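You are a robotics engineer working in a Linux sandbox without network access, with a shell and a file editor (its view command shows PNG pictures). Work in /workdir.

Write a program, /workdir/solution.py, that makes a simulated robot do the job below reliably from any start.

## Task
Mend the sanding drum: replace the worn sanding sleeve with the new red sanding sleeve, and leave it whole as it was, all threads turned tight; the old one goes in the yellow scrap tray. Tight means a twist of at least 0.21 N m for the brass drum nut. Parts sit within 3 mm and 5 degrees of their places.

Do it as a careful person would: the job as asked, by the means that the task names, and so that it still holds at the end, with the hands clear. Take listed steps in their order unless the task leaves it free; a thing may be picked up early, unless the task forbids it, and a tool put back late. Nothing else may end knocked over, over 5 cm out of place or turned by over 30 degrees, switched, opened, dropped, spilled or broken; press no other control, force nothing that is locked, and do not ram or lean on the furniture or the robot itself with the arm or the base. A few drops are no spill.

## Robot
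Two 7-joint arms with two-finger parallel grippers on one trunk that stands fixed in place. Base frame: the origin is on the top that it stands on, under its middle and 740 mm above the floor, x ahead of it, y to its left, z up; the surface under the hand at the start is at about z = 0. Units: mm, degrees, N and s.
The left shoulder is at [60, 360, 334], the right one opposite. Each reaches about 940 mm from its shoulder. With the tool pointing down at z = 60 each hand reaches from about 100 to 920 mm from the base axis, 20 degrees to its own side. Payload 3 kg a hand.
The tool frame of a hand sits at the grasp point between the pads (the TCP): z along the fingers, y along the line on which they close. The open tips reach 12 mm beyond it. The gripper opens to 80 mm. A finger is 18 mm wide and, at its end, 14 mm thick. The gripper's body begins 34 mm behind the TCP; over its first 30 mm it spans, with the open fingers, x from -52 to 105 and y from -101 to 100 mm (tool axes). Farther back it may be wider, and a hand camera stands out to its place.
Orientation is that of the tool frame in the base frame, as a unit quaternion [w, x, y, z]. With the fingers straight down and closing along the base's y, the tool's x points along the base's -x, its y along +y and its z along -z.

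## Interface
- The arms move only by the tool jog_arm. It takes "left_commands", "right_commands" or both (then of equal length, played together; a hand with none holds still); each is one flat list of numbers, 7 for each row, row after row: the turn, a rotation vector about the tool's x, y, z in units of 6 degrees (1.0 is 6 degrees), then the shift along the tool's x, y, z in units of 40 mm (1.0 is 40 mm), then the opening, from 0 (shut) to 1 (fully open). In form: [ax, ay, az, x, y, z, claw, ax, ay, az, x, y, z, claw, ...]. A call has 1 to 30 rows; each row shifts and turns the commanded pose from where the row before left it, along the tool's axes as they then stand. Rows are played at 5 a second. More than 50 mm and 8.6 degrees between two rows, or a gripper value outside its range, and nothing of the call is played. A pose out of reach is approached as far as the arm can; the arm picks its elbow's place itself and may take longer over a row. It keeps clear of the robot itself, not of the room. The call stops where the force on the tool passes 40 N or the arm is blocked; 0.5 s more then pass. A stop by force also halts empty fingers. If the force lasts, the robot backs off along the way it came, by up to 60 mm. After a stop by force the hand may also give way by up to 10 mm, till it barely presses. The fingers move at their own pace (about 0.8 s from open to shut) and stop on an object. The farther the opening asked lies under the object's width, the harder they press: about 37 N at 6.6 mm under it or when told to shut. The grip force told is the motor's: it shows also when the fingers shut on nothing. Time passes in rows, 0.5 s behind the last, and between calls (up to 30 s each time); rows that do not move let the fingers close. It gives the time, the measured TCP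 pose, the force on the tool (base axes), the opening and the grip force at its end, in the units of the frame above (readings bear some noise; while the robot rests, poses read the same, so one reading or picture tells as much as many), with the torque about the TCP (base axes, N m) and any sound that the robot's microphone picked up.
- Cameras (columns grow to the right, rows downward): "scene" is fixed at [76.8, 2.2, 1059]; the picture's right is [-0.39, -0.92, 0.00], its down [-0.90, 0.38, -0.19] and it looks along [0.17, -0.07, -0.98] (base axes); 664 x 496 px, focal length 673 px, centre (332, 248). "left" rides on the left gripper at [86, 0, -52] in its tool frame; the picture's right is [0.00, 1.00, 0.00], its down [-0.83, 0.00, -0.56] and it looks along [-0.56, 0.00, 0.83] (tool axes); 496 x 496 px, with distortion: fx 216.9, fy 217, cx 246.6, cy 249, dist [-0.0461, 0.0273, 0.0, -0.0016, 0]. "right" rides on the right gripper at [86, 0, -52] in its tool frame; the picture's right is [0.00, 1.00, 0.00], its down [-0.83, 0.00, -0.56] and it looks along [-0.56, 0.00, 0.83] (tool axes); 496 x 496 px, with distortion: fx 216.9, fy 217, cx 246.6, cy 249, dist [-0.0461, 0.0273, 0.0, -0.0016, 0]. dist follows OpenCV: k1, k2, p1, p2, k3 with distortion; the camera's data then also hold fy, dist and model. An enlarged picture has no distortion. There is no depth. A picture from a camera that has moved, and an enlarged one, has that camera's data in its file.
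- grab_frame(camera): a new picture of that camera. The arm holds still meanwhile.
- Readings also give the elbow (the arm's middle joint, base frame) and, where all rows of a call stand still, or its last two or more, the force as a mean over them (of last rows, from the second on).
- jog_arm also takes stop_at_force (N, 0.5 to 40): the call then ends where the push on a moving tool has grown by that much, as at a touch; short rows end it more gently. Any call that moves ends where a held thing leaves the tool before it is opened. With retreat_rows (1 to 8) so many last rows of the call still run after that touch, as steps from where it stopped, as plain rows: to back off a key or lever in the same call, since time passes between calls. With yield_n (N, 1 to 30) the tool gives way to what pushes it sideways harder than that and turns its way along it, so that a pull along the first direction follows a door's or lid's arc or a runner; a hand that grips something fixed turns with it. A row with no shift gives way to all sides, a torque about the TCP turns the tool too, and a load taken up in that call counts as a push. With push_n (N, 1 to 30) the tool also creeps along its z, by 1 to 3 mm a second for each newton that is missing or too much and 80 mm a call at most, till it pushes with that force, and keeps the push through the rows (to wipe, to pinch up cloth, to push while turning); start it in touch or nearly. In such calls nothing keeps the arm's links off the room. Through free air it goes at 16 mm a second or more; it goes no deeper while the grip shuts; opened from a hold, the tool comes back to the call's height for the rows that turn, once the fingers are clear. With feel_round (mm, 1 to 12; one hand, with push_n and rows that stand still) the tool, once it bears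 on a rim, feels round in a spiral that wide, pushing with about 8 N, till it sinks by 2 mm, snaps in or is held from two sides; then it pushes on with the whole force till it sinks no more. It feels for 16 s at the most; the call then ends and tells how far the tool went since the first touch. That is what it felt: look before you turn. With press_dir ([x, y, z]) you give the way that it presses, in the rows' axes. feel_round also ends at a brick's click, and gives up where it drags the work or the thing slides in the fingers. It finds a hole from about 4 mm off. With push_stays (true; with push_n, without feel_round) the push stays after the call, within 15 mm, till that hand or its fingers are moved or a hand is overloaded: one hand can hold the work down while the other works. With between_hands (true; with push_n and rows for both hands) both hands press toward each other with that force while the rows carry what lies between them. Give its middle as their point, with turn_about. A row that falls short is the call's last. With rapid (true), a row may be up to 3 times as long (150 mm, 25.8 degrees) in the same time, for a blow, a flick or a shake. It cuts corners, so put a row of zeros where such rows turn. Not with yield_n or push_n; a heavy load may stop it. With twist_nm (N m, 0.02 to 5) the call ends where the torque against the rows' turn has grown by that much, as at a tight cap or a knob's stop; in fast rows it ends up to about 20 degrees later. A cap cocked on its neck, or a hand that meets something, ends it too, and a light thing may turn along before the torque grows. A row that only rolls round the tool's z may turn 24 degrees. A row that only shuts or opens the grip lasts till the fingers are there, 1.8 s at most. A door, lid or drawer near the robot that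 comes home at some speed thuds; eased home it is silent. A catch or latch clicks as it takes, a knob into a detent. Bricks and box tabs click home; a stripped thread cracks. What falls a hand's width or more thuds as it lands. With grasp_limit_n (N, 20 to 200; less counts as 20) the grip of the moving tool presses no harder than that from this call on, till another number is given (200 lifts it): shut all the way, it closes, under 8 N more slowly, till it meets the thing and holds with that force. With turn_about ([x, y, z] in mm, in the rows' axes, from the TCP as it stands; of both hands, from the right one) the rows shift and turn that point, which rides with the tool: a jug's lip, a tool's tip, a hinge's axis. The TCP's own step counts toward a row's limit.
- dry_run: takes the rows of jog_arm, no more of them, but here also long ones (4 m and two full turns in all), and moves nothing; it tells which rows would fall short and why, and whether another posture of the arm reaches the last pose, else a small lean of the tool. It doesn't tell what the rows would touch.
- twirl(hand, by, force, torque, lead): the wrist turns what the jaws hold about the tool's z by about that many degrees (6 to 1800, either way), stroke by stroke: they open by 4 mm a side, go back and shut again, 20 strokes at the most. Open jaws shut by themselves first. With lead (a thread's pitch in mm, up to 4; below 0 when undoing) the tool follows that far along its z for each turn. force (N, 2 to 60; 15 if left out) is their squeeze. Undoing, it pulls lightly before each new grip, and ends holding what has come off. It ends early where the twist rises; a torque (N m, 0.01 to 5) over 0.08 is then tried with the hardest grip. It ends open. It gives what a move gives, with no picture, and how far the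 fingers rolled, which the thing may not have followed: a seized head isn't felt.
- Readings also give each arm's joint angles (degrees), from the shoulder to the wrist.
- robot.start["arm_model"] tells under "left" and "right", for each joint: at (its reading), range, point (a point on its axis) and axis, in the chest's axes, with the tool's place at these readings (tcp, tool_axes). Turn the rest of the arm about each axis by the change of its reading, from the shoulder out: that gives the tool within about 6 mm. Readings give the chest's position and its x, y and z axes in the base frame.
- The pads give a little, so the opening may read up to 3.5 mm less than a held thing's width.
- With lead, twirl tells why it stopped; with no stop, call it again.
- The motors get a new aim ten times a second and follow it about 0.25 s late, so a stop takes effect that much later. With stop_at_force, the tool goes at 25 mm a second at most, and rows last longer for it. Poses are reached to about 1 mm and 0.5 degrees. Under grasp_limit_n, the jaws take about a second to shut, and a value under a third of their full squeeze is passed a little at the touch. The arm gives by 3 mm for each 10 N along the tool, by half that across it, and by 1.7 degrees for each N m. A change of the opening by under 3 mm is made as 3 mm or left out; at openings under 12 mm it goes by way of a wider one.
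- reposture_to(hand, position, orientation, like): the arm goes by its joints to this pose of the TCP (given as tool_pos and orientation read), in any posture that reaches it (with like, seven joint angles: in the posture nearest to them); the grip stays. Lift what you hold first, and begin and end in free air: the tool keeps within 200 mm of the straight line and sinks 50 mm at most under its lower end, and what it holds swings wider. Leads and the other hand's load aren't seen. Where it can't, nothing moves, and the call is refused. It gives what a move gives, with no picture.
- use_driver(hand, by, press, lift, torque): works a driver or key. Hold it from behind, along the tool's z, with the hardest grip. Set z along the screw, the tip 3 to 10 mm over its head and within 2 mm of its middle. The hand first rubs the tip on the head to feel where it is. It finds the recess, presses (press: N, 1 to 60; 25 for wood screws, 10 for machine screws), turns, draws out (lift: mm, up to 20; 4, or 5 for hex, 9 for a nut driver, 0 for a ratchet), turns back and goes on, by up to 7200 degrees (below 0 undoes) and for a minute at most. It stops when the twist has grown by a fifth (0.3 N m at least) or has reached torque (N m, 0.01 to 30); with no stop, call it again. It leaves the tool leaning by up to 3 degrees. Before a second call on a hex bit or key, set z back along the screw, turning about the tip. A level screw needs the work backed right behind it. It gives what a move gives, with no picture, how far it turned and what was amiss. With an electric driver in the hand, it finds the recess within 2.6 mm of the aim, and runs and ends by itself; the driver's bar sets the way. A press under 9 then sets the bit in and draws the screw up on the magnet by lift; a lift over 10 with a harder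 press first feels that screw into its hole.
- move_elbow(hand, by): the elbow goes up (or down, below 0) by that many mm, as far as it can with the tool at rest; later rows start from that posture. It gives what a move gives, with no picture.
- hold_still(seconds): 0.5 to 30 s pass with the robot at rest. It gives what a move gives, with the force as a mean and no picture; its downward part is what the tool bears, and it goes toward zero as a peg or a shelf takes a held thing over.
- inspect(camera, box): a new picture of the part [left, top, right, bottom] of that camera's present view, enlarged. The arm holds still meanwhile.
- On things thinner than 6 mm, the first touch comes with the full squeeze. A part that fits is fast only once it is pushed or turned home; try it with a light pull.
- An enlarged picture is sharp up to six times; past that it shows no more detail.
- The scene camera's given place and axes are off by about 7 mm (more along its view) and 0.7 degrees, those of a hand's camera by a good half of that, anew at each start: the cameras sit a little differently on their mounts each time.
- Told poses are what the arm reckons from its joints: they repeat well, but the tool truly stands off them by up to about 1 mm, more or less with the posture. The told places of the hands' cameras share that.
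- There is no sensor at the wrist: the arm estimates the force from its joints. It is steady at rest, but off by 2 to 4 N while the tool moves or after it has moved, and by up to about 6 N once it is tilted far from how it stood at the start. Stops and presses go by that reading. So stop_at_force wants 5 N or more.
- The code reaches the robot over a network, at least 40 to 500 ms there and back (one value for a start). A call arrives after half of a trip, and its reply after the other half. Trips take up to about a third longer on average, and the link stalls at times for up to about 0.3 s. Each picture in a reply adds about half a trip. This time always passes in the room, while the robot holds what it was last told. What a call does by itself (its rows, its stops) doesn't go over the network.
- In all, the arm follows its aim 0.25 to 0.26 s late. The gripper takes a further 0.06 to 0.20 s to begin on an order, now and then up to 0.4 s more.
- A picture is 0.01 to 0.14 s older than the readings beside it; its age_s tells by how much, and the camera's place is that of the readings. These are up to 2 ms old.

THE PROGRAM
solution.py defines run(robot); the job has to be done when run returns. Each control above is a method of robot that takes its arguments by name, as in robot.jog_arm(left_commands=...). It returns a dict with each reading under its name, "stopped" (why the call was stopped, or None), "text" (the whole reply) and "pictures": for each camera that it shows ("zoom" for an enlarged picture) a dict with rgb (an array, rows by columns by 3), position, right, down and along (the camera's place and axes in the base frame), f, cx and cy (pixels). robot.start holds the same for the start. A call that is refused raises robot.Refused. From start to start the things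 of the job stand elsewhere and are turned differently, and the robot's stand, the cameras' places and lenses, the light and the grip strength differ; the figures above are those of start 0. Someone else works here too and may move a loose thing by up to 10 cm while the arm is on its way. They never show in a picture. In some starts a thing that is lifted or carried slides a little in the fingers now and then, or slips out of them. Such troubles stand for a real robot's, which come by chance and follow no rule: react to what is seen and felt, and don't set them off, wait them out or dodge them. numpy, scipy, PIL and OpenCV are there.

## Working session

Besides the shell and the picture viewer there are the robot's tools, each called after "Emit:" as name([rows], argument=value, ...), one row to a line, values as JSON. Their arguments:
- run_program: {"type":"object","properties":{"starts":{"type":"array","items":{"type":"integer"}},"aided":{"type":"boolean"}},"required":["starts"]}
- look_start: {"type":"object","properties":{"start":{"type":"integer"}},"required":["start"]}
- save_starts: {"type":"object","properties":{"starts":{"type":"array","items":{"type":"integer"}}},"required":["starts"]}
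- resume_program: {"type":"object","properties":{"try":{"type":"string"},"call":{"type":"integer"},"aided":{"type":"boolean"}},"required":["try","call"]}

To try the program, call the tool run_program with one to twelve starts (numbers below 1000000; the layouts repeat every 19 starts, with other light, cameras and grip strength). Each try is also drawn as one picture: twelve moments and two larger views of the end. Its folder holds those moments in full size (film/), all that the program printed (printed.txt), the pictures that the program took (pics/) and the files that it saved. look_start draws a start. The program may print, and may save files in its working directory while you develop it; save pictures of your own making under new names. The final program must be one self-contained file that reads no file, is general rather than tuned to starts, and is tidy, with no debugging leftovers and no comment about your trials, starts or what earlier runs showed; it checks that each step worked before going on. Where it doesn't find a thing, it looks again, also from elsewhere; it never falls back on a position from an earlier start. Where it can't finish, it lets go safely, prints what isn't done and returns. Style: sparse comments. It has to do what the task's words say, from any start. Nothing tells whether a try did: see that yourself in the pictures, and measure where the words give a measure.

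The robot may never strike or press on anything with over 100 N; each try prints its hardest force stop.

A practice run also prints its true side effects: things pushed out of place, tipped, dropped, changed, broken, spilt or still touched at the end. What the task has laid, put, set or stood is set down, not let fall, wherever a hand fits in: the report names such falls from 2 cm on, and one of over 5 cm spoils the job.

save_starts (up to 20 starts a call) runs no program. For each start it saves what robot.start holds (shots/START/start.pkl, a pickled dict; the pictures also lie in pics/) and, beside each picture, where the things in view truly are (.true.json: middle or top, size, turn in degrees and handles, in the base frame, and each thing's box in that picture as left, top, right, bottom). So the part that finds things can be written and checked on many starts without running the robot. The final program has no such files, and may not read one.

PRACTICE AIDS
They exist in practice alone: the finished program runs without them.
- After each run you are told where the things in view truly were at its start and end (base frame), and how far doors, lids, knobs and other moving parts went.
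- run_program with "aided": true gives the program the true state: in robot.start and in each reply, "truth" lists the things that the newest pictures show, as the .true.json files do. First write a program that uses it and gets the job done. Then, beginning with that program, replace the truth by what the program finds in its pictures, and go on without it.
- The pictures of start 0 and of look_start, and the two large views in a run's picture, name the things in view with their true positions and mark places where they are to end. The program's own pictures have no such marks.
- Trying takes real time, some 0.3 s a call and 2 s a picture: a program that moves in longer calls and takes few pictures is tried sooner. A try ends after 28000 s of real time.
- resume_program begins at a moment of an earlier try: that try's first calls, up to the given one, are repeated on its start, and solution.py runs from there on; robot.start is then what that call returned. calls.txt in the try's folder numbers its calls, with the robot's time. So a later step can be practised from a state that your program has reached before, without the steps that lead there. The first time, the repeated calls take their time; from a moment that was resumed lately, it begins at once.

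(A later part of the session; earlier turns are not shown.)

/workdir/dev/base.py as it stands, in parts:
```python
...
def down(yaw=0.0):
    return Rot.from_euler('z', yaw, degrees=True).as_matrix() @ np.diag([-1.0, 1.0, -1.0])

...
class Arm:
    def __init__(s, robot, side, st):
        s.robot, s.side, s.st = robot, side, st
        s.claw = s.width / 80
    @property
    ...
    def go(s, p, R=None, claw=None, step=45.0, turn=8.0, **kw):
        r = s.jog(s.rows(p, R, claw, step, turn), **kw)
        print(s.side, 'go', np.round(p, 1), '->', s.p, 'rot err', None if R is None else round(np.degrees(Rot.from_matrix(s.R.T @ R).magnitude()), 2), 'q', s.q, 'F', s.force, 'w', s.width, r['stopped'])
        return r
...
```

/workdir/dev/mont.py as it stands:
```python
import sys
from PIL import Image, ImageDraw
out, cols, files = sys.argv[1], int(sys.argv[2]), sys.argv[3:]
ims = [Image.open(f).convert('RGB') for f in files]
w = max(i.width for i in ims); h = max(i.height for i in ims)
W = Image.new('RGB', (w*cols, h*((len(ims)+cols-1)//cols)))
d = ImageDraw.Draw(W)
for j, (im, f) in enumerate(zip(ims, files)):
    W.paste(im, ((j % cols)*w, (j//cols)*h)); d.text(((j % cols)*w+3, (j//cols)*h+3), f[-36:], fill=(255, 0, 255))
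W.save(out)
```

```bash
cd /workdir; for s in 1 3 7 8 10 14; do echo == $s; grep -E "^(-?[0-9]+ \{)" runs/005_start$s/printed.txt | sed -E "s/\{'stopped': None, 'text': '([^']*)'.*/\1/" | cut -c1-230; grep " go " runs/005_start$s/printed.txt | tail -2 | cut -c1-200; done; grep " go " runs/005_start14/printed.txt | cut -c1-170; ls runs/005_start14 runs/005_start14/pics | head -50 | tr '\n' ' '; P=runs/005_start14/pics;  python3 dev/mont.py pics/a.png 5 $(ls $P/*.png | tail -n +4)
```

```text
== 1
-180 every row is in reach
-135 every row is in reach
-90 every row is in reach
-45 every row is in reach
0 every row is in reach
left go [215.  22. 260.] -> [215.9  21.7 260.6] rot err 0.49 q [9.1, -43.3, 56.0, 153.3, 40.0, 61.3, -10.6] F [ 2.3 -1.9  0.1] w 80.0 None
left go [215.  22. 260.] -> [214.5  21.9 260.2] rot err 0.63 q [26.1, -32.2, 39.9, 154.9, 25.6, 53.8, -89.8] F [ 1.1 -1.6  1.7] w 80.0 None
== 3
-180 every row is in reach
-135 every row is in reach
-90 every row is in reach
-45 every row is in reach
0 every row is in reach
left go [ 216. -122.  260.] -> [ 216.2 -121.7  259.3] rot err 0.47 q [-19.7, -42.3, 84.3, 128.8, 46.9, 65.6, -6.0] F [2.3 1.  0. ] w 80.0 None
left go [ 216. -122.  260.] -> [ 216.3 -121.7  260.8] rot err 0.5 q [-14.2, -20.5, 83.7, 131.2, 25.6, 53.7, -81.9] F [ 1.   1.2 -0.8] w 80.0 None
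== 7
-180 left hand would fall short: row 1, 2 (row 1: the arm would meet the other arm; short by 118.0 mm and 117.0 degrees; no clear posture reaches the last pose from here)
-135 left hand would fall short: row 1, 2 (row 1: the arm would meet the other arm; short by 118.0 mm and 72.0 degrees; no clear posture reaches the last pose from here; it does with the tool turned by [-30.0, 0.0, 0.0] degrees ab
-90 left hand would fall short: row 1, 2 (row 1: the arm would meet the other arm; short by 118.0 mm and 28.0 degrees; no clear posture reaches the last pose from here; it does with the tool turned by [-21.0, 21.0, 0.0] degrees ab
-45 left hand would fall short: row 1, 2 (row 1: the arm would meet the other arm; short by 118.0 mm and 18.0 degrees; no clear posture reaches the last pose from here)
0 left hand would fall short: row 1, 2 (row 1: the arm would meet the other arm; short by 118.0 mm and 63.0 degrees; no clear posture reaches the last pose from here)
left go [ 191. -250.  260.] -> [ 225.3 -193.9  271.6] rot err 17.01 q [-39.7, -25.4, 107.2, 115.5, 28.3, 59.8, -7.9] F [-0.4 -0.7 -1. ] w 80.0 None
left go [ 191. -250.  260.] -> [ 225.7 -193.6  271.3] rot err 72.48 q [-39.8, -25.3, 107.3, 115.5, 28.3, 59.7, -8.6] F [ 0.5 -0.3 -0.6] w 80.0 None
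== 8
-180 left hand would fall short: row 1, 2 (row 1: the arm would meet the other arm; short by 19.0 mm and 11.0 degrees; another posture of the arm reaches the last pose)
-135 every row is in reach
-90 every row is in reach
-45 left hand would fall short: row 1 (row 1: the arm would meet the other arm; short by 3.0 mm and 4.0 degrees; another posture of the arm reaches the last pose)
0 left hand would fall short: row 1, 2 (row 1: the arm would meet the other arm; short by 30.0 mm and 56.0 degrees; another posture of the arm reaches the last pose)
left go [ 166. -147.  260.] -> [ 168.4 -139.9  261.2] rot err 1.6 q [4.3, -3.4, 73.0, 130.8, 4.4, 50.7, 27.9] F [-0.6  2.7  3.2] w 79.9 None
left go [ 166. -147.  260.] -> [ 165.9 -146.3  259.8] rot err 0.5 q [10.1, -0.2, 68.0, 130.0, 0.4, 50.1, -57.6] F [1.1 0.  2.6] w 79.9 None
== 10
-180 left hand would fall short: row 1, 2 (row 1: the arm would meet the other arm; short by 105.0 mm and 124.0 degrees; no clear posture reaches the last pose from here; it does with the tool turned by [-21.0, 21.0, 0.0] degrees 
-135 left hand would fall short: row 1, 2 (row 1: the arm would meet the other arm; short by 105.0 mm and 79.0 degrees; no clear posture reaches the last pose from here; it does with the tool turned by [-15.0, 0.0, 0.0] degrees ab
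-90 left hand would fall short: row 1, 2 (row 1: the arm would meet the other arm; short by 105.0 mm and 35.0 degrees; no clear posture reaches the last pose from here; it does with the tool turned by [0.0, 15.0, 0.0] degrees abou
-45 left hand would fall short: row 1, 2 (row 1: the arm would meet the other arm; short by 105.0 mm and 11.0 degrees; no clear posture reaches the last pose from here)
0 left hand would fall short: row 1, 2 (row 1: the arm would meet the other arm; short by 105.0 mm and 56.0 degrees; no clear posture reaches the last pose from here; it does with the tool turned by [-21.0, 21.0, 0.0] degrees abou
left go [ 189. -235.  260.] -> [ 209.2 -180.9  266.9] rot err 10.7 q [11.4, 15.0, 65.9, 120.1, -16.9, 55.0, 30.8] F [-1.9 -0.5 -0.9] w 79.9 None
left go [ 189. -235.  260.] -> [ 209.3 -180.8  266.9] rot err 79.21 q [11.3, 14.9, 66.0, 120.2, -16.8, 54.8, 30.6] F [-1.8 -0.5 -0.8] w 79.9 None
== 14
-180 left hand would fall short: row 1, 2 (row 1: the arm would meet the other arm; short by 30.0 mm and 19.0 degrees; no clear posture reaches the last pose from here; it does with the tool turned by [-11.0, 11.0, 0.0] degrees ab
-135 left hand would fall short: row 1, 2 (row 1: the arm would meet the other arm; short by 5.0 mm and 0.0 degrees; another posture of the arm reaches the last pose)
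-90 left hand would fall short: row 1, 2 (row 1: the arm would meet the other arm; short by 3.0 mm and 2.0 degrees; another posture of the arm reaches the last pose)
-45 left hand would fall short: row 1, 2 (row 1: the arm would meet the other arm; short by 31.0 mm and 38.0 degrees; no clear posture reaches the last pose from here; it does with the tool turned by [-11.0, 11.0, 0.0] degrees abo
0 left hand would fall short: row 1, 2 (row 1: the arm would meet the other arm; short by 46.0 mm and 85.0 degrees; no clear posture reaches the last pose from here; it does with the tool turned by [-15.0, 0.0, 0.0] degrees about 
left go [ 164. -182.  260.] -> [ 186.7 -159.2  268. ] rot err 12.39 q [-21.3, -22.9, 93.5, 124.7, 27.4, 57.1, -0.7] F [ 1.1 -0.7 -0.2] w 80.0 None
left go [ 164. -182.  260.] -> [ 164.4 -181.5  260.5] rot err 0.03 q [-35.2, -13.6, 112.2, 122.6, 15.7, 53.2, -67.1] F [ 0.6 -0.4  0.7] w 80.0 None
left go [450 330 380] -> [450.  330.1 380.1] rot err 0.2 q [15.6, -30.0, -9.7, 140.8, -5.1, 69.1, 9.0] F [-1.3 -0.3 -0.8] w 80.0 None
right go [ 290 -110  370] -> [ 289.8 -110.2  369.7] rot err 0.2 q [17.7, -43.9, 24.9, 148.9, 17.7, 73.0, 31.0] F [ 0.4 -1.1  1.1] w 80.0 None
right go [251. -98. 250.] -> [250.9 -97.6 250.7] rot err 0.16 q [22.9, -39.9, 33.6, 163.3, 25.8, 54.5, 34.3] F [-0.7 -1.3  1.1] w 80.0 None
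right go [251. -98. 165.] -> [250.8 -97.6 165.3] rot err 0.68 q [21.3, -24.5, 39.7, 168.2, 28.5, 34.3, 33.7] F [-0.5 -0.2  2.3] w 80.0 None
right go [251. -98. 165.] -> [250.6 -97.7 164.5] rot err 0.23 q [36.5, -21.2, 21.4, 169.1, 14.6, 31.6, -45.9] F [-0.4  0.9  1.3] w 80.0 None
right go [251. -98. 165.] -> [250.7 -97.7 164.3] rot err 0.25 q [48.0, -20.1, 7.3, 169.2, 4.7, 31.0, -119.2] F [ 0.5 -0.8  1.2] w 80.0 None
right go [251. -98. 165.] -> [251.5 -98.  165.1] rot err 0.26 q [49.5, -20.2, 5.3, 169.1, 3.3, 31.2, -128.2] F [-0.3  0.1  1. ] w 80.0 None
right go [251. -98. 250.] -> [250.3 -98.4 250.1] rot err 0.56 q [50.2, -35.0, 4.1, 164.9, 3.1, 49.6, -128.6] F [0.2 0.3 1.2] w 80.0 None
right go [251. -98. 290.] -> [251.6 -97.5 290.1] rot err 0.81 q [31.7, -40.8, 22.2, 160.0, 16.3, 60.0, -49.0] F [ 0.2 -0.8  1.9] w 80.0 None
right go [260. 155. 230.] -> [257.7 155.3 231. ] rot err 0.4 q [20.9, 11.8, 49.1, 124.3, -11.9, 48.6, 47.0] F [-0.4 -1.   2.1] w 80.0 None
right go [ 450 -330  380] -> [ 450.7 -331.2  377.6] rot err 0.47 q [-5.7, -29.7, 8.5, 141.0, 5.0, 68.7, -0.1] F [-0.8 -1.1  1.5] w 80.0 None
left go [290 110 370] -> [289.7 110.5 368.8] rot err 0.28 q [30.2, -41.0, 14.7, 149.5, 10.0, 70.9, 38.0] F [ 0.8 -1.4 -0.1] w 80.0 None
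left go [251. -98. 250.] -> [250.  -97.9 250.5] rot err 0.11 q [30.2, -3.4, 37.2, 134.8, 2.8, 48.0, 65.4] F [ 0.   0.1 -0.3] w 80.0 None
left go [251. -98. 165.] -> [250.5 -97.6 165.2] rot err 0.16 q [30.7, 8.4, 36.1, 137.9, -8.3, 35.6, 73.3] F [ 0.6 -1.3  0.7] w 80.0 None
left go [251. -98. 165.] -> [251.6 -97.9 165.2] rot err 0.2 q [21.2, 9.8, 45.4, 137.6, -12.1, 36.1, -14.2] F [ 0.4 -0.3 -0.5] w 80.0 None
left go [251. -98. 165.] -> [251.1 -98.  165.2] rot err 0.19 q [12.0, 11.9, 54.4, 137.6, -16.5, 36.5, -90.7] F [-0.2  2.3  0. ] w 80.0 None
left go [251. -98. 165.] -> [250.6 -98.1 165.1] rot err 0.28 q [10.4, 12.4, 56.0, 137.6, -17.5, 36.6, -99.9] F [-0.7  2.  -0.3] w 80.0 None
left go [251. -98. 250.] -> [252.2 -97.7 249.6] rot err 0.54 q [4.1, -5.2, 62.8, 134.4, 6.4, 48.5, -117.2] F [-0.8  0.4  0.4] w 80.0 None
left go [251. -98. 290.] -> [250.5 -97.9 290.5] rot err 0.4 q [-4.6, -18.1, 69.3, 131.6, 20.5, 56.4, -38.0] F [ 0.7  2.9 -1.2] w 80.0 None
left go [ 164. -182.  260.] -> [ 186.7 -159.2  268. ] rot err 12.39 q [-21.3, -22.9, 93.5, 124.7, 27.4, 57.1, -0.7] F [ 1.1 -0.7 -0.2] w 80.0 None
left go [ 164. -182.  260.] -> [ 164.4 -181.5  260.5] rot err 0.03 q [-35.2, -13.6, 112.2, 122.6, 15.7, 53.2, -67.1] F [ 0.6 -0.4  0.7] w 80.0 None
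runs/005_start14: calls.txt data.pkl film film.png pics printed.txt solution.py  runs/005_start14/pics: 000_left.json 000_left.png 000_right.json 000_right.png 000_scene.json 000_scene.png 004_right.json 004_right.png 006_zoom.json 006_zoom.png 008_zoom.json 008_zoom.png 011_zoom.json 011_zoom.png 015_zoom.json 015_zoom.png 017_zoom.json 017_zoom.png 021_right.json 021_right.png 025_left.json 025_left.png 028_zoom.json 028_zoom.png 030_zoom.json 030_zoom.png 033_zoom.json 033_zoom.png 036_zoom.json 036_zoom.png 039_zoom.json 039_zoom.png 043_zoom.json 043_zoom.png 046_zoom.json 046_zoom.png 
```

View /workdir/pics/a.png

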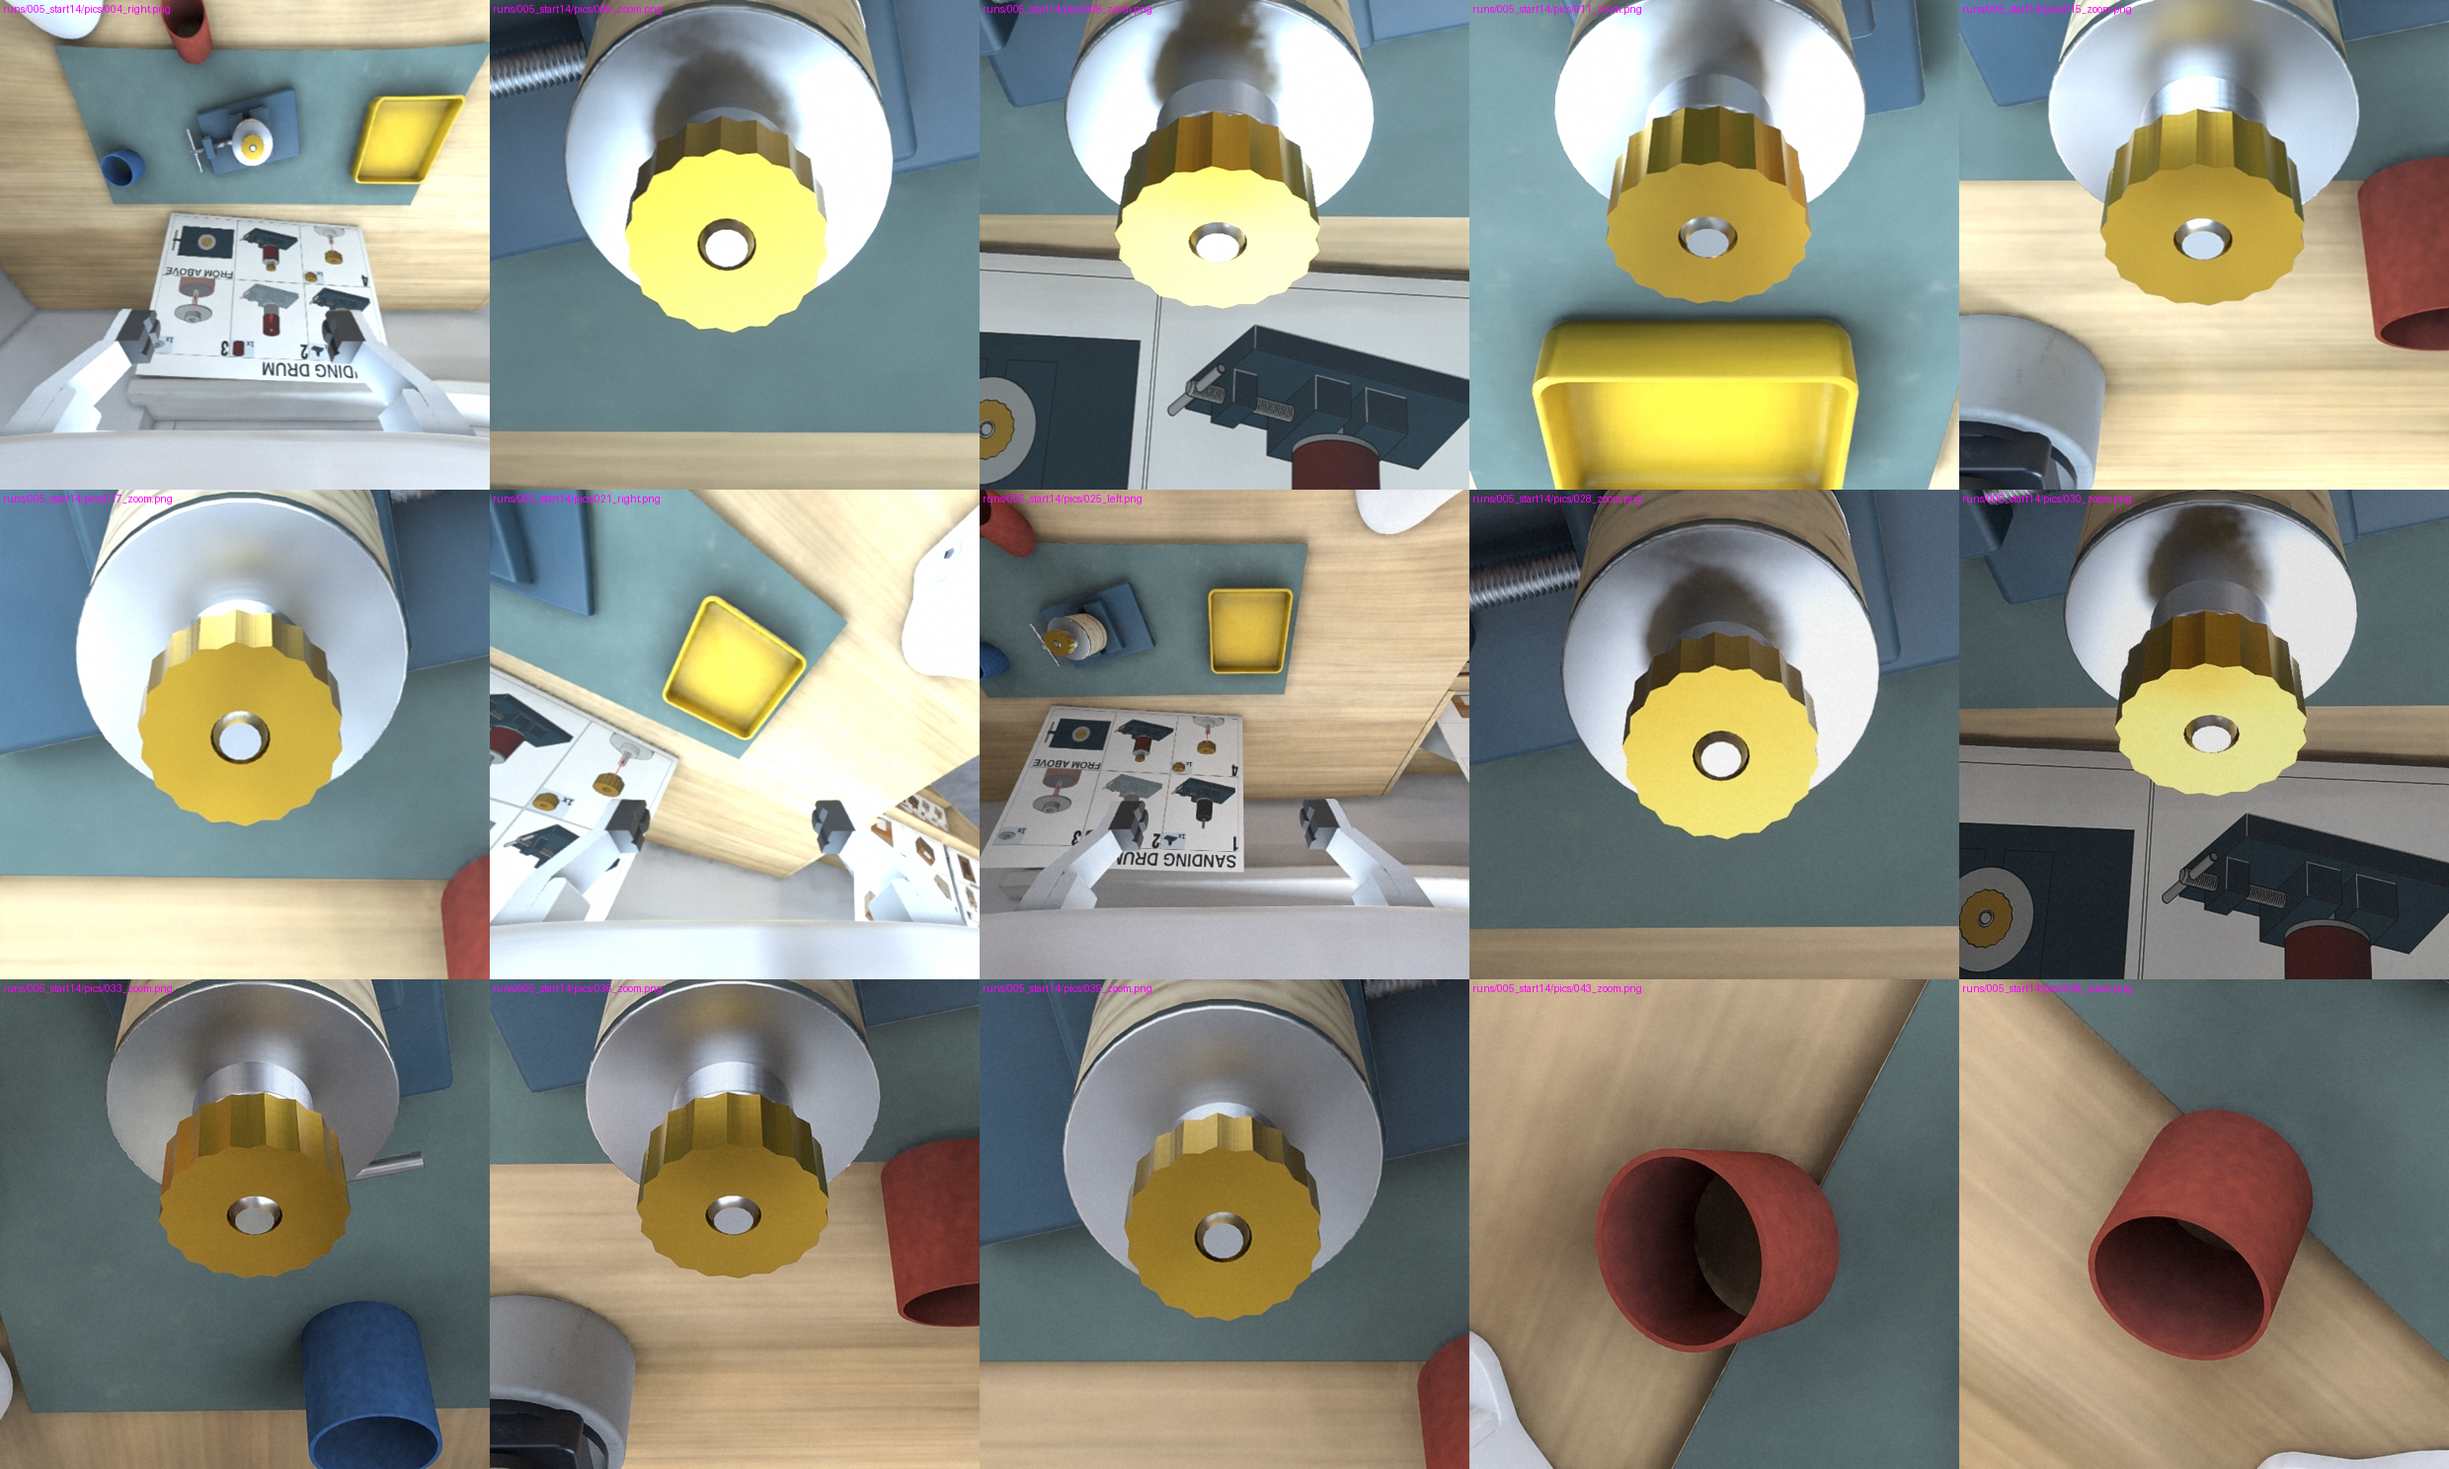

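```bash
cd /workdir; sed -i 's/s.claw = s.width \/ 80/s.claw = min(1.0, s.width \/ 80)/' dev/base.py
cat >> dev/base.py <<'EOF'

_LOG = open('log.txt', 'w')
def print(*a):
    _LOG.write(' '.join(str(x) for x in a) + '\n'); _LOG.flush()
def chain(p0, R0, poses, claw=1.0):
    out = []
    for p, R in poses:
        out += [*(np.degrees(Rot.from_matrix(R0.T @ R).as_rotvec()) / 6), *(R0.T @ (np.asarray(p) - p0) / 40), claw]
        p0, R0 = np.asarray(p, float), R
    return [float(v) for v in out]
EOF
cat > dev/e5.py <<'EOF'
def run(robot):
    st = dict(robot.start)
    L, A = Arm(robot, 'left', st), Arm(robot, 'right', st)
    k = {575: 0, 598: 1, 537: 2, 625: 3}[round(L.p[0])]
    park = [([450, -330, 380], 0), ([480, -450, 520], 0), ([400, -480, 650], 0), ([560, -400, 620], 0)][k]
    A.go(park[0], down(park[1]))
    print(st['right_elbow'])
    L.go([300, -40, 230], down(-90))
    for s in [(151, -250), (175, -246), (124, -182), (120, -250), (200, -320), (100, -100), (130, 0)]:
        print('pos', s)
        for pitch in (-30, -15, 0, 15, 30, 45):
            line = ''
            for yaw in (-225, -180, -135, -90, -45, 0, 45):
                R = down(yaw) @ Rot.from_euler('y', pitch, degrees=True).as_matrix()
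                g = np.array([*s, 55.])
                pre = g - 70 * R[:, 2]
                r = robot.dry_run(left_commands=chain(L.p, L.R, [(pre * [1, 1, 0] + [0, 0, 170], R), (pre, R), (g, R)]))
                t = r['text']
                c = 'OK' if t.startswith('every') else ('oth' if 'other arm' in t else t[t.find('(row'):][8:30]) + ('+' if 'another posture of' in t else '')
                line += f'{c:>26}'
            print(pitch, line)
EOF
cat dev/base.py dev/e5.py > solution.py
```

```text
(no output)
```

Emit:
run_program(starts=[0,1,2,3])

```text
start 0: the program ran to its end; ended at 124 s after 296 calls; force stops 0; side effects: none; picture: runs/006_start0/film.png
truly, at the start (base frame, mm): sanding drum middle [319.0, -49.0, 77.0], turned -74.0 degrees; new red sanding sleeve middle [198.0, -227.0, 37.0], turned 91.0 degrees; drum washer middle [316.0, -39.0, 117.0], turned -74.0 degrees; brass drum nut middle [316.0, -39.0, 131.0], turned -74.0 degrees; worn sanding sleeve middle [316.0, -39.0, 85.0], turned -74.0 degrees; yellow scrap tray top [310.0, 205.0, 16.0], turned -90.0 degrees; sanding drum leaflet middle [581.0, 60.0, 133.0], turned -83.0 degrees; blue sanding sleeve middle [350.0, -270.0, 37.0], turned -90.0 degrees; yellow scrap tray middle [310.0, 205.0, 27.0], turned -90.0 degrees
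truly, at the end (base frame, mm): sanding drum middle [319.0, -49.0, 77.0], turned -74.0 degrees; new red sanding sleeve middle [198.0, -227.0, 37.0], turned 91.0 degrees; drum washer middle [316.0, -39.0, 117.0], turned -74.0 degrees; worn sanding sleeve middle [316.0, -39.0, 85.0], turned -74.0 degrees; yellow scrap tray top [310.0, 205.0, 16.0], turned -90.0 degrees; sanding drum board middle [310.0, -20.0, 6.0], turned -90.0 degrees; blue sanding sleeve middle [350.0, -270.0, 37.0], turned -90.0 degrees; yellow scrap tray middle [310.0, 205.0, 27.0], turned -90.0 degrees; sanding drum leaflet middle [581.0, 60.0, 133.0], turned -83.0 degrees

start 1: the program ran to its end; ended at 41 s after 296 calls; force stops 0; side effects: none; picture: runs/006_start1/film.png
truly, at the start (base frame, mm): sanding drum middle [302.0, -120.0, 77.0], turned -94.0 degrees; new red sanding sleeve middle [175.0, 22.0, 37.0], turned 28.0 degrees; drum washer middle [303.0, -109.0, 117.0], turned -94.0 degrees; brass drum nut middle [303.0, -109.0, 131.0], turned -94.0 degrees; worn sanding sleeve middle [303.0, -109.0, 85.0], turned -94.0 degrees; yellow scrap tray top [260.0, 205.0, 16.0], turned -90.0 degrees; sanding drum leaflet middle [530.0, 71.0, 133.0], turned -97.0 degrees; blue sanding sleeve middle [300.0, -270.0, 37.0], turned -90.0 degrees
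truly, at the end (base frame, mm): sanding drum middle [302.0, -120.0, 77.0], turned -94.0 degrees; new red sanding sleeve middle [175.0, 22.0, 37.0], turned 28.0 degrees; drum washer middle [303.0, -109.0, 117.0], turned -94.0 degrees; brass drum nut middle [303.0, -109.0, 131.0], turned -94.0 degrees; worn sanding sleeve middle [303.0, -109.0, 85.0], turned -94.0 degrees; yellow scrap tray top [260.0, 205.0, 16.0], turned -90.0 degrees; sanding drum board middle [260.0, -20.0, 6.0], turned -90.0 degrees; sanding drum leaflet middle [530.0, 71.0, 133.0], turned -97.0 degrees; blue sanding sleeve middle [300.0, -270.0, 37.0], turned -90.0 degrees; yellow scrap tray middle [260.0, 205.0, 27.0], turned -90.0 degrees

start 2: the program ran to its end; ended at 92 s after 296 calls; force stops 0; side effects: none; picture: runs/006_start2/film.png
truly, at the start (base frame, mm): sanding drum middle [332.0, -27.0, 77.0], turned -104.0 degrees; drum washer middle [335.0, -16.0, 117.0], turned -104.0 degrees; brass drum nut middle [335.0, -16.0, 131.0], turned -104.0 degrees; worn sanding sleeve middle [335.0, -16.0, 85.0], turned -104.0 degrees; yellow scrap tray top [310.0, 205.0, 16.0], turned -90.0 degrees; sanding drum leaflet middle [580.0, -4.0, 133.0], turned -99.0 degrees; blue sanding sleeve middle [350.0, -270.0, 37.0], turned -90.0 degrees; yellow scrap tray middle [310.0, 205.0, 27.0], turned -90.0 degrees; sanding drum board middle [310.0, -20.0, 6.0], turned -90.0 degrees
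truly, at the end (base frame, mm): sanding drum middle [332.0, -27.0, 77.0], turned -104.0 degrees; new red sanding sleeve middle [175.0, -179.0, 33.0], turned 118.0 degrees; drum washer middle [335.0, -16.0, 117.0], turned -104.0 degrees; brass drum nut middle [335.0, -16.0, 131.0], turned -104.0 degrees; worn sanding sleeve middle [335.0, -16.0, 85.0], turned -104.0 degrees; yellow scrap tray top [310.0, 205.0, 16.0], turned -90.0 degrees; sanding drum board middle [310.0, -20.0, 6.0], turned -90.0 degrees; blue sanding sleeve middle [350.0, -270.0, 37.0], turned -90.0 degrees; sanding drum leaflet middle [580.0, -4.0, 133.0], turned -99.0 degrees; yellow scrap tray middle [310.0, 205.0, 27.0], turned -90.0 degrees

start 3: the program ran to its end; ended at 19 s after 296 calls; force stops 0; side effects: none; picture: runs/006_start3/film.png
truly, at the start (base frame, mm): sanding drum middle [320.0, -64.0, 77.0], turned -63.0 degrees; new red sanding sleeve middle [176.0, -122.0, 33.0], turned -118.0 degrees; drum washer middle [315.0, -54.0, 117.0], turned -63.0 degrees; brass drum nut middle [315.0, -54.0, 131.0], turned -63.0 degrees; worn sanding sleeve middle [315.0, -54.0, 85.0], turned -63.0 degrees; yellow scrap tray top [310.0, 205.0, 16.0], turned -90.0 degrees; sanding drum leaflet middle [566.0, 36.0, 133.0], turned -95.0 degrees; blue sanding sleeve middle [350.0, -270.0, 37.0], turned -90.0 degrees; yellow scrap tray middle [310.0, 205.0, 27.0], turned -90.0 degrees
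truly, at the end (base frame, mm): sanding drum middle [320.0, -64.0, 77.0], turned -63.0 degrees; new red sanding sleeve middle [176.0, -122.0, 33.0], turned -118.0 degrees; drum washer middle [315.0, -54.0, 117.0], turned -63.0 degrees; brass drum nut middle [315.0, -54.0, 131.0], turned -63.0 degrees; worn sanding sleeve middle [315.0, -54.0, 85.0], turned -63.0 degrees; yellow scrap tray top [310.0, 205.0, 16.0], turned -90.0 degrees; sanding drum board middle [310.0, -20.0, 6.0], turned -90.0 degrees; blue sanding sleeve middle [350.0, -270.0, 37.0], turned -90.0 degrees; sanding drum leaflet middle [566.0, 36.0, 133.0], turned -95.0 degrees; yellow scrap tray middle [310.0, 205.0, 27.0], turned -90.0 degrees
```

```bash
cd /workdir; for s in 0 1 2 3; do tr -s ' ' < runs/006_start$s/log.txt | sed 's/the arm would meet/m/g' > /tmp/l$s.txt; done; head -3 /tmp/l?.txt | cut -c1-150; paste -d'|' /tmp/l0.txt /tmp/l1.txt /tmp/l2.txt /tmp/l3.txt | tail -n +4 | cut -c1-260
```

```text
==> /tmp/l0.txt <==
right go [ 450 -330 380] -> [ 449.5 -330.9 380.2] rot err 0.23 q [3.6, -29.8, 0.5, 141.0, 0.5, 68.8, 3.9] F [-0.6 2.6 0.6] w 80.0 None
[-25.0, -365.0, 649.0]
left go [300 -40 230] -> [299.1 -40.3 230.7] rot err 0.3 q [35.3, -5.8, 23.9, 141.2, 3.4, 44.4, -33.5] F [-2.8 1. -0.8] w 80.0 None

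==> /tmp/l1.txt <==
right go [ 480 -450 520] -> [ 479.6 -450.8 520.2] rot err 0.16 q [-3.0, -22.8, -7.3, 114.5, -2.7, 88.1, -9.7] F [-0.8 0.5 0.5] w 80.0 None
[12.0, -367.9, 657.1]
left go [300 -40 230] -> [299.9 -39.3 230.7] rot err 0.3 q [38.3, -5.9, 20.7, 141.5, 3.3, 44.1, -33.6] F [1.2 0.1 1.7] w 80.0 None

==> /tmp/l2.txt <==
right go [ 400 -480 650] -> [ 399.4 -480.6 648.7] rot err 0.34 q [2.0, -27.3, -13.6, 97.3, -6.3, 109.1, -12.3] F [ 0.6 -1.1 1.9] w 80.0 None
[-12.9, -382.1, 652.2]
left go [300 -40 230] -> [299.9 -39.8 230.2] rot err 0.2 q [37.4, -5.8, 21.7, 141.5, 2.9, 44.0, -33.0] F [0.8 1.4 1.6] w 80.0 None

==> /tmp/l3.txt <==
right go [ 560 -400 620] -> [ 560.1 -401. 620.1] rot err 0.16 q [-0.1, -4.0, -4.3, 80.2, -0.2, 103.7, -4.5] F [ 0.6 -0.4 -0.1] w 80.0 None
[119.9, -365.9, 655.1]
left go [300 -40 230] -> [299.8 -39.9 230.5] rot err 0.23 q [34.7, -6.0, 24.4, 141.5, 3.3, 44.0, -33.2] F [ 0.6 1.1 -0.4] w 80.0 None
pos (151, -250)|pos (151, -250)|pos (151, -250)|pos (151, -250)
-30 oth m the OK m the m the oth oth|-30 oth m the OK m the m the oth oth|-30 oth m the OK OK m the oth oth|-30 oth m the OK OK m the oth oth
-15 oth m the OK OK oth oth oth|-15 oth m the m the m the oth oth oth|-15 oth m the m the m the oth oth oth|-15 oth m the m the m the oth oth oth
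0 oth oth oth oth oth oth oth|0 oth oth oth oth oth oth oth|0 oth oth oth oth oth oth oth|0 oth oth oth oth oth oth oth
15 oth oth oth oth oth m the oth|15 oth oth oth oth oth m the oth|15 oth oth oth oth oth m the oth|15 oth oth oth oth oth m the oth
30 oth oth oth oth oth m the m the|30 oth oth oth oth oth m the m the|30 oth oth oth oth oth m the m the|30 oth oth oth oth oth m the m the
45 m the oth oth oth m the m the OK|45 oth oth oth oth m the m the OK|45 m the oth oth oth m the m the OK|45 oth oth oth oth m the m the OK
pos (175, -246)|pos (175, -246)|pos (175, -246)|pos (175, -246)
-30 m the OK OK OK m the oth oth|-30 m the OK OK OK m the oth oth|-30 m the OK OK OK m the oth oth|-30 m the OK OK OK m the oth oth
-15 oth OK OK OK oth oth oth|-15 oth OK OK OK oth oth oth|-15 oth OK OK OK oth oth oth|-15 oth OK OK OK oth oth oth
0 oth m the OK m the oth m the oth|0 oth m the OK oth oth m the oth|0 oth m the OK m the oth m the oth|0 oth m the OK oth oth m the oth
15 oth oth oth oth oth OK m the|15 oth oth oth oth oth OK m the|15 oth oth oth oth oth OK m the|15 oth oth oth oth oth OK m the
30 oth oth oth oth m the OK OK|30 oth oth oth oth m the OK OK|30 oth oth oth oth m the OK OK|30 oth oth oth oth m the OK OK
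45 m the oth oth oth m the OK OK|45 m the oth oth oth m the OK OK|45 m the oth oth oth m the OK OK|45 m the oth oth oth m the OK OK
pos (124, -182)|pos (124, -182)|pos (124, -182)|pos (124, -182)
-30 m the OK OK OK OK oth oth|-30 m the OK OK OK OK m the oth|-30 m the OK OK OK OK m the oth|-30 m the OK OK OK OK m the oth
-15 oth m the OK OK OK oth oth|-15 oth m the OK OK OK oth oth|-15 oth m the OK OK OK oth oth|-15 oth m the OK OK OK oth oth
0 oth m the OK OK oth m the m the|0 oth oth OK OK oth m the m the|0 oth oth OK OK oth m the m the|0 oth oth OK OK oth m the m the
15 OK oth oth oth m the m the OK|15 oth+ oth oth oth oth m the OK|15 OK oth oth oth m the m the OK|15 oth+ oth oth oth oth m the OK
30 OK oth oth oth m the OK OK|30 OK oth oth oth m the OK OK|30 OK oth oth oth m the OK OK|30 OK oth oth oth m the OK OK
45 m the+ oth oth oth m the OK OK|45 m the+ oth oth oth m the OK OK|45 m the+ oth oth oth m the OK OK|45 m the+ oth oth oth m the OK OK
pos (120, -250)|pos (120, -250)|pos (120, -250)|pos (120, -250)
-30 oth m the m the m the m the oth oth|-30 oth m the m the m the m the oth oth|-30 oth m the m the m the m the oth oth|-30 oth m the m the m the m the oth oth
-15 oth oth m the m the oth oth oth|-15 oth m the m the oth oth oth oth|-15 oth oth m the m the oth oth oth|-15 oth oth m the oth oth oth oth
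0 oth oth oth oth oth oth oth|0 oth oth oth oth oth oth oth|0 oth oth oth oth oth oth oth|0 oth oth oth oth oth oth oth
15 oth oth oth oth oth m the oth|15 oth oth oth oth oth m the oth|15 oth oth oth oth oth m the oth|15 oth oth oth oth oth m the oth
30 oth oth oth oth oth m the m the|30 oth oth oth oth oth m the m the|30 oth oth oth oth oth m the m the|30 oth oth oth oth oth m the m the
45 oth oth oth oth oth m the OK|45 oth oth oth oth oth m the OK|45 oth oth oth oth oth m the OK|45 oth oth oth oth oth m the OK
pos (200, -320)|pos (200, -320)|pos (200, -320)|pos (200, -320)
-30 oth oth+ OK m the oth oth oth|-30 the arm is stretched; OK OK m the oth oth oth|-30 the arm is stretched; OK OK m the oth oth oth|-30 the arm is stretched; OK OK m the oth oth oth
-15 m the OK OK m the oth oth oth|-15 m the OK OK oth oth oth oth|-15 m the OK OK m the oth oth oth|-15 oth OK OK m the oth oth oth
0 oth oth oth oth oth oth oth|0 oth oth oth oth oth oth oth|0 oth oth oth oth oth oth oth|0 oth oth oth oth oth oth oth
15 oth oth oth oth m the m the m the|15 oth oth oth oth oth oth oth|15 oth oth oth oth oth oth m the|15 oth oth oth oth oth m the oth
30 oth oth oth oth oth oth m the|30 oth oth oth oth the arm is stretched; m the m the|30 oth oth oth oth the arm is stretched; m the m the|30 oth oth oth oth the arm is stretched; m the m the
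45 oth oth oth oth oth oth+ OK|45 oth oth oth oth the arm is stretched; OK OK|45 oth oth oth oth the arm is stretched; OK OK|45 oth oth oth oth the arm is stretched; OK OK
pos (100, -100)|pos (100, -100)|pos (100, -100)|pos (100, -100)
-30 OK OK OK OK m the m the joint 7 at its end (1 +|-30 OK OK OK OK m the m the m the+|-30 OK OK OK OK m the m the joint 7 at its end (1 +|-30 OK OK OK OK m the m the joint 7 at its end (1 +
-15 OK OK OK m the+ m the m the m the+|-15 OK OK OK m the+ m the m the m the+|-15 OK OK OK m the+ m the m the m the+|-15 OK OK OK m the+ m the m the m the+
0 OK OK OK OK OK OK m the+|0 OK OK OK OK OK OK m the+|0 OK OK OK OK OK OK m the+|0 OK OK OK OK OK OK m the+
15 OK m the+ OK OK OK OK OK|15 OK m the+ OK oth+ OK OK OK|15 OK m the+ OK oth+ OK OK OK|15 OK m the+ OK oth+ OK OK OK
30 m the m the oth+ oth OK OK OK|30 m the m the oth+ oth OK OK OK|30 m the m the oth+ oth OK OK OK|30 m the m the oth+ oth OK OK OK
45 m the m the oth+ oth OK OK OK|45 m the m the oth+ oth OK OK OK|45 m the m the oth+ oth OK OK OK|45 m the m the oth+ oth OK OK OK
pos (130, 0)|pos (130, 0)|pos (130, 0)|pos (130, 0)
-30 OK OK OK OK m the+ m the m the+|-30 OK OK OK OK m the+ m the m the|-30 OK OK OK OK m the+ m the m the|-30 OK OK OK OK m the+ m the m the
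-15 OK OK OK OK OK m the m the+|-15 OK OK OK OK OK m the m the+|-15 OK OK OK OK OK m the m the+|-15 OK OK OK OK OK m the m the+
0 OK OK OK OK OK OK m the+|0 OK OK OK OK OK OK m the+|0 OK OK OK OK OK OK m the+|0 OK OK OK OK OK OK m the+
15 OK OK OK OK OK OK OK|15 OK OK OK OK OK OK OK|15 OK OK OK OK OK OK OK|15 OK OK OK OK OK OK OK
30 m the m the m the+ OK OK OK OK|30 m the m the m the+ OK OK OK OK|30 m the m the m the+ OK OK OK OK|30 m the+ m the m the+ OK OK OK OK
45 m the m the m the oth+ OK OK OK|45 m the m the m the oth+ OK OK OK|45 m the m the m the oth+ OK OK OK|45 m the m the m the oth+ OK OK OK
```

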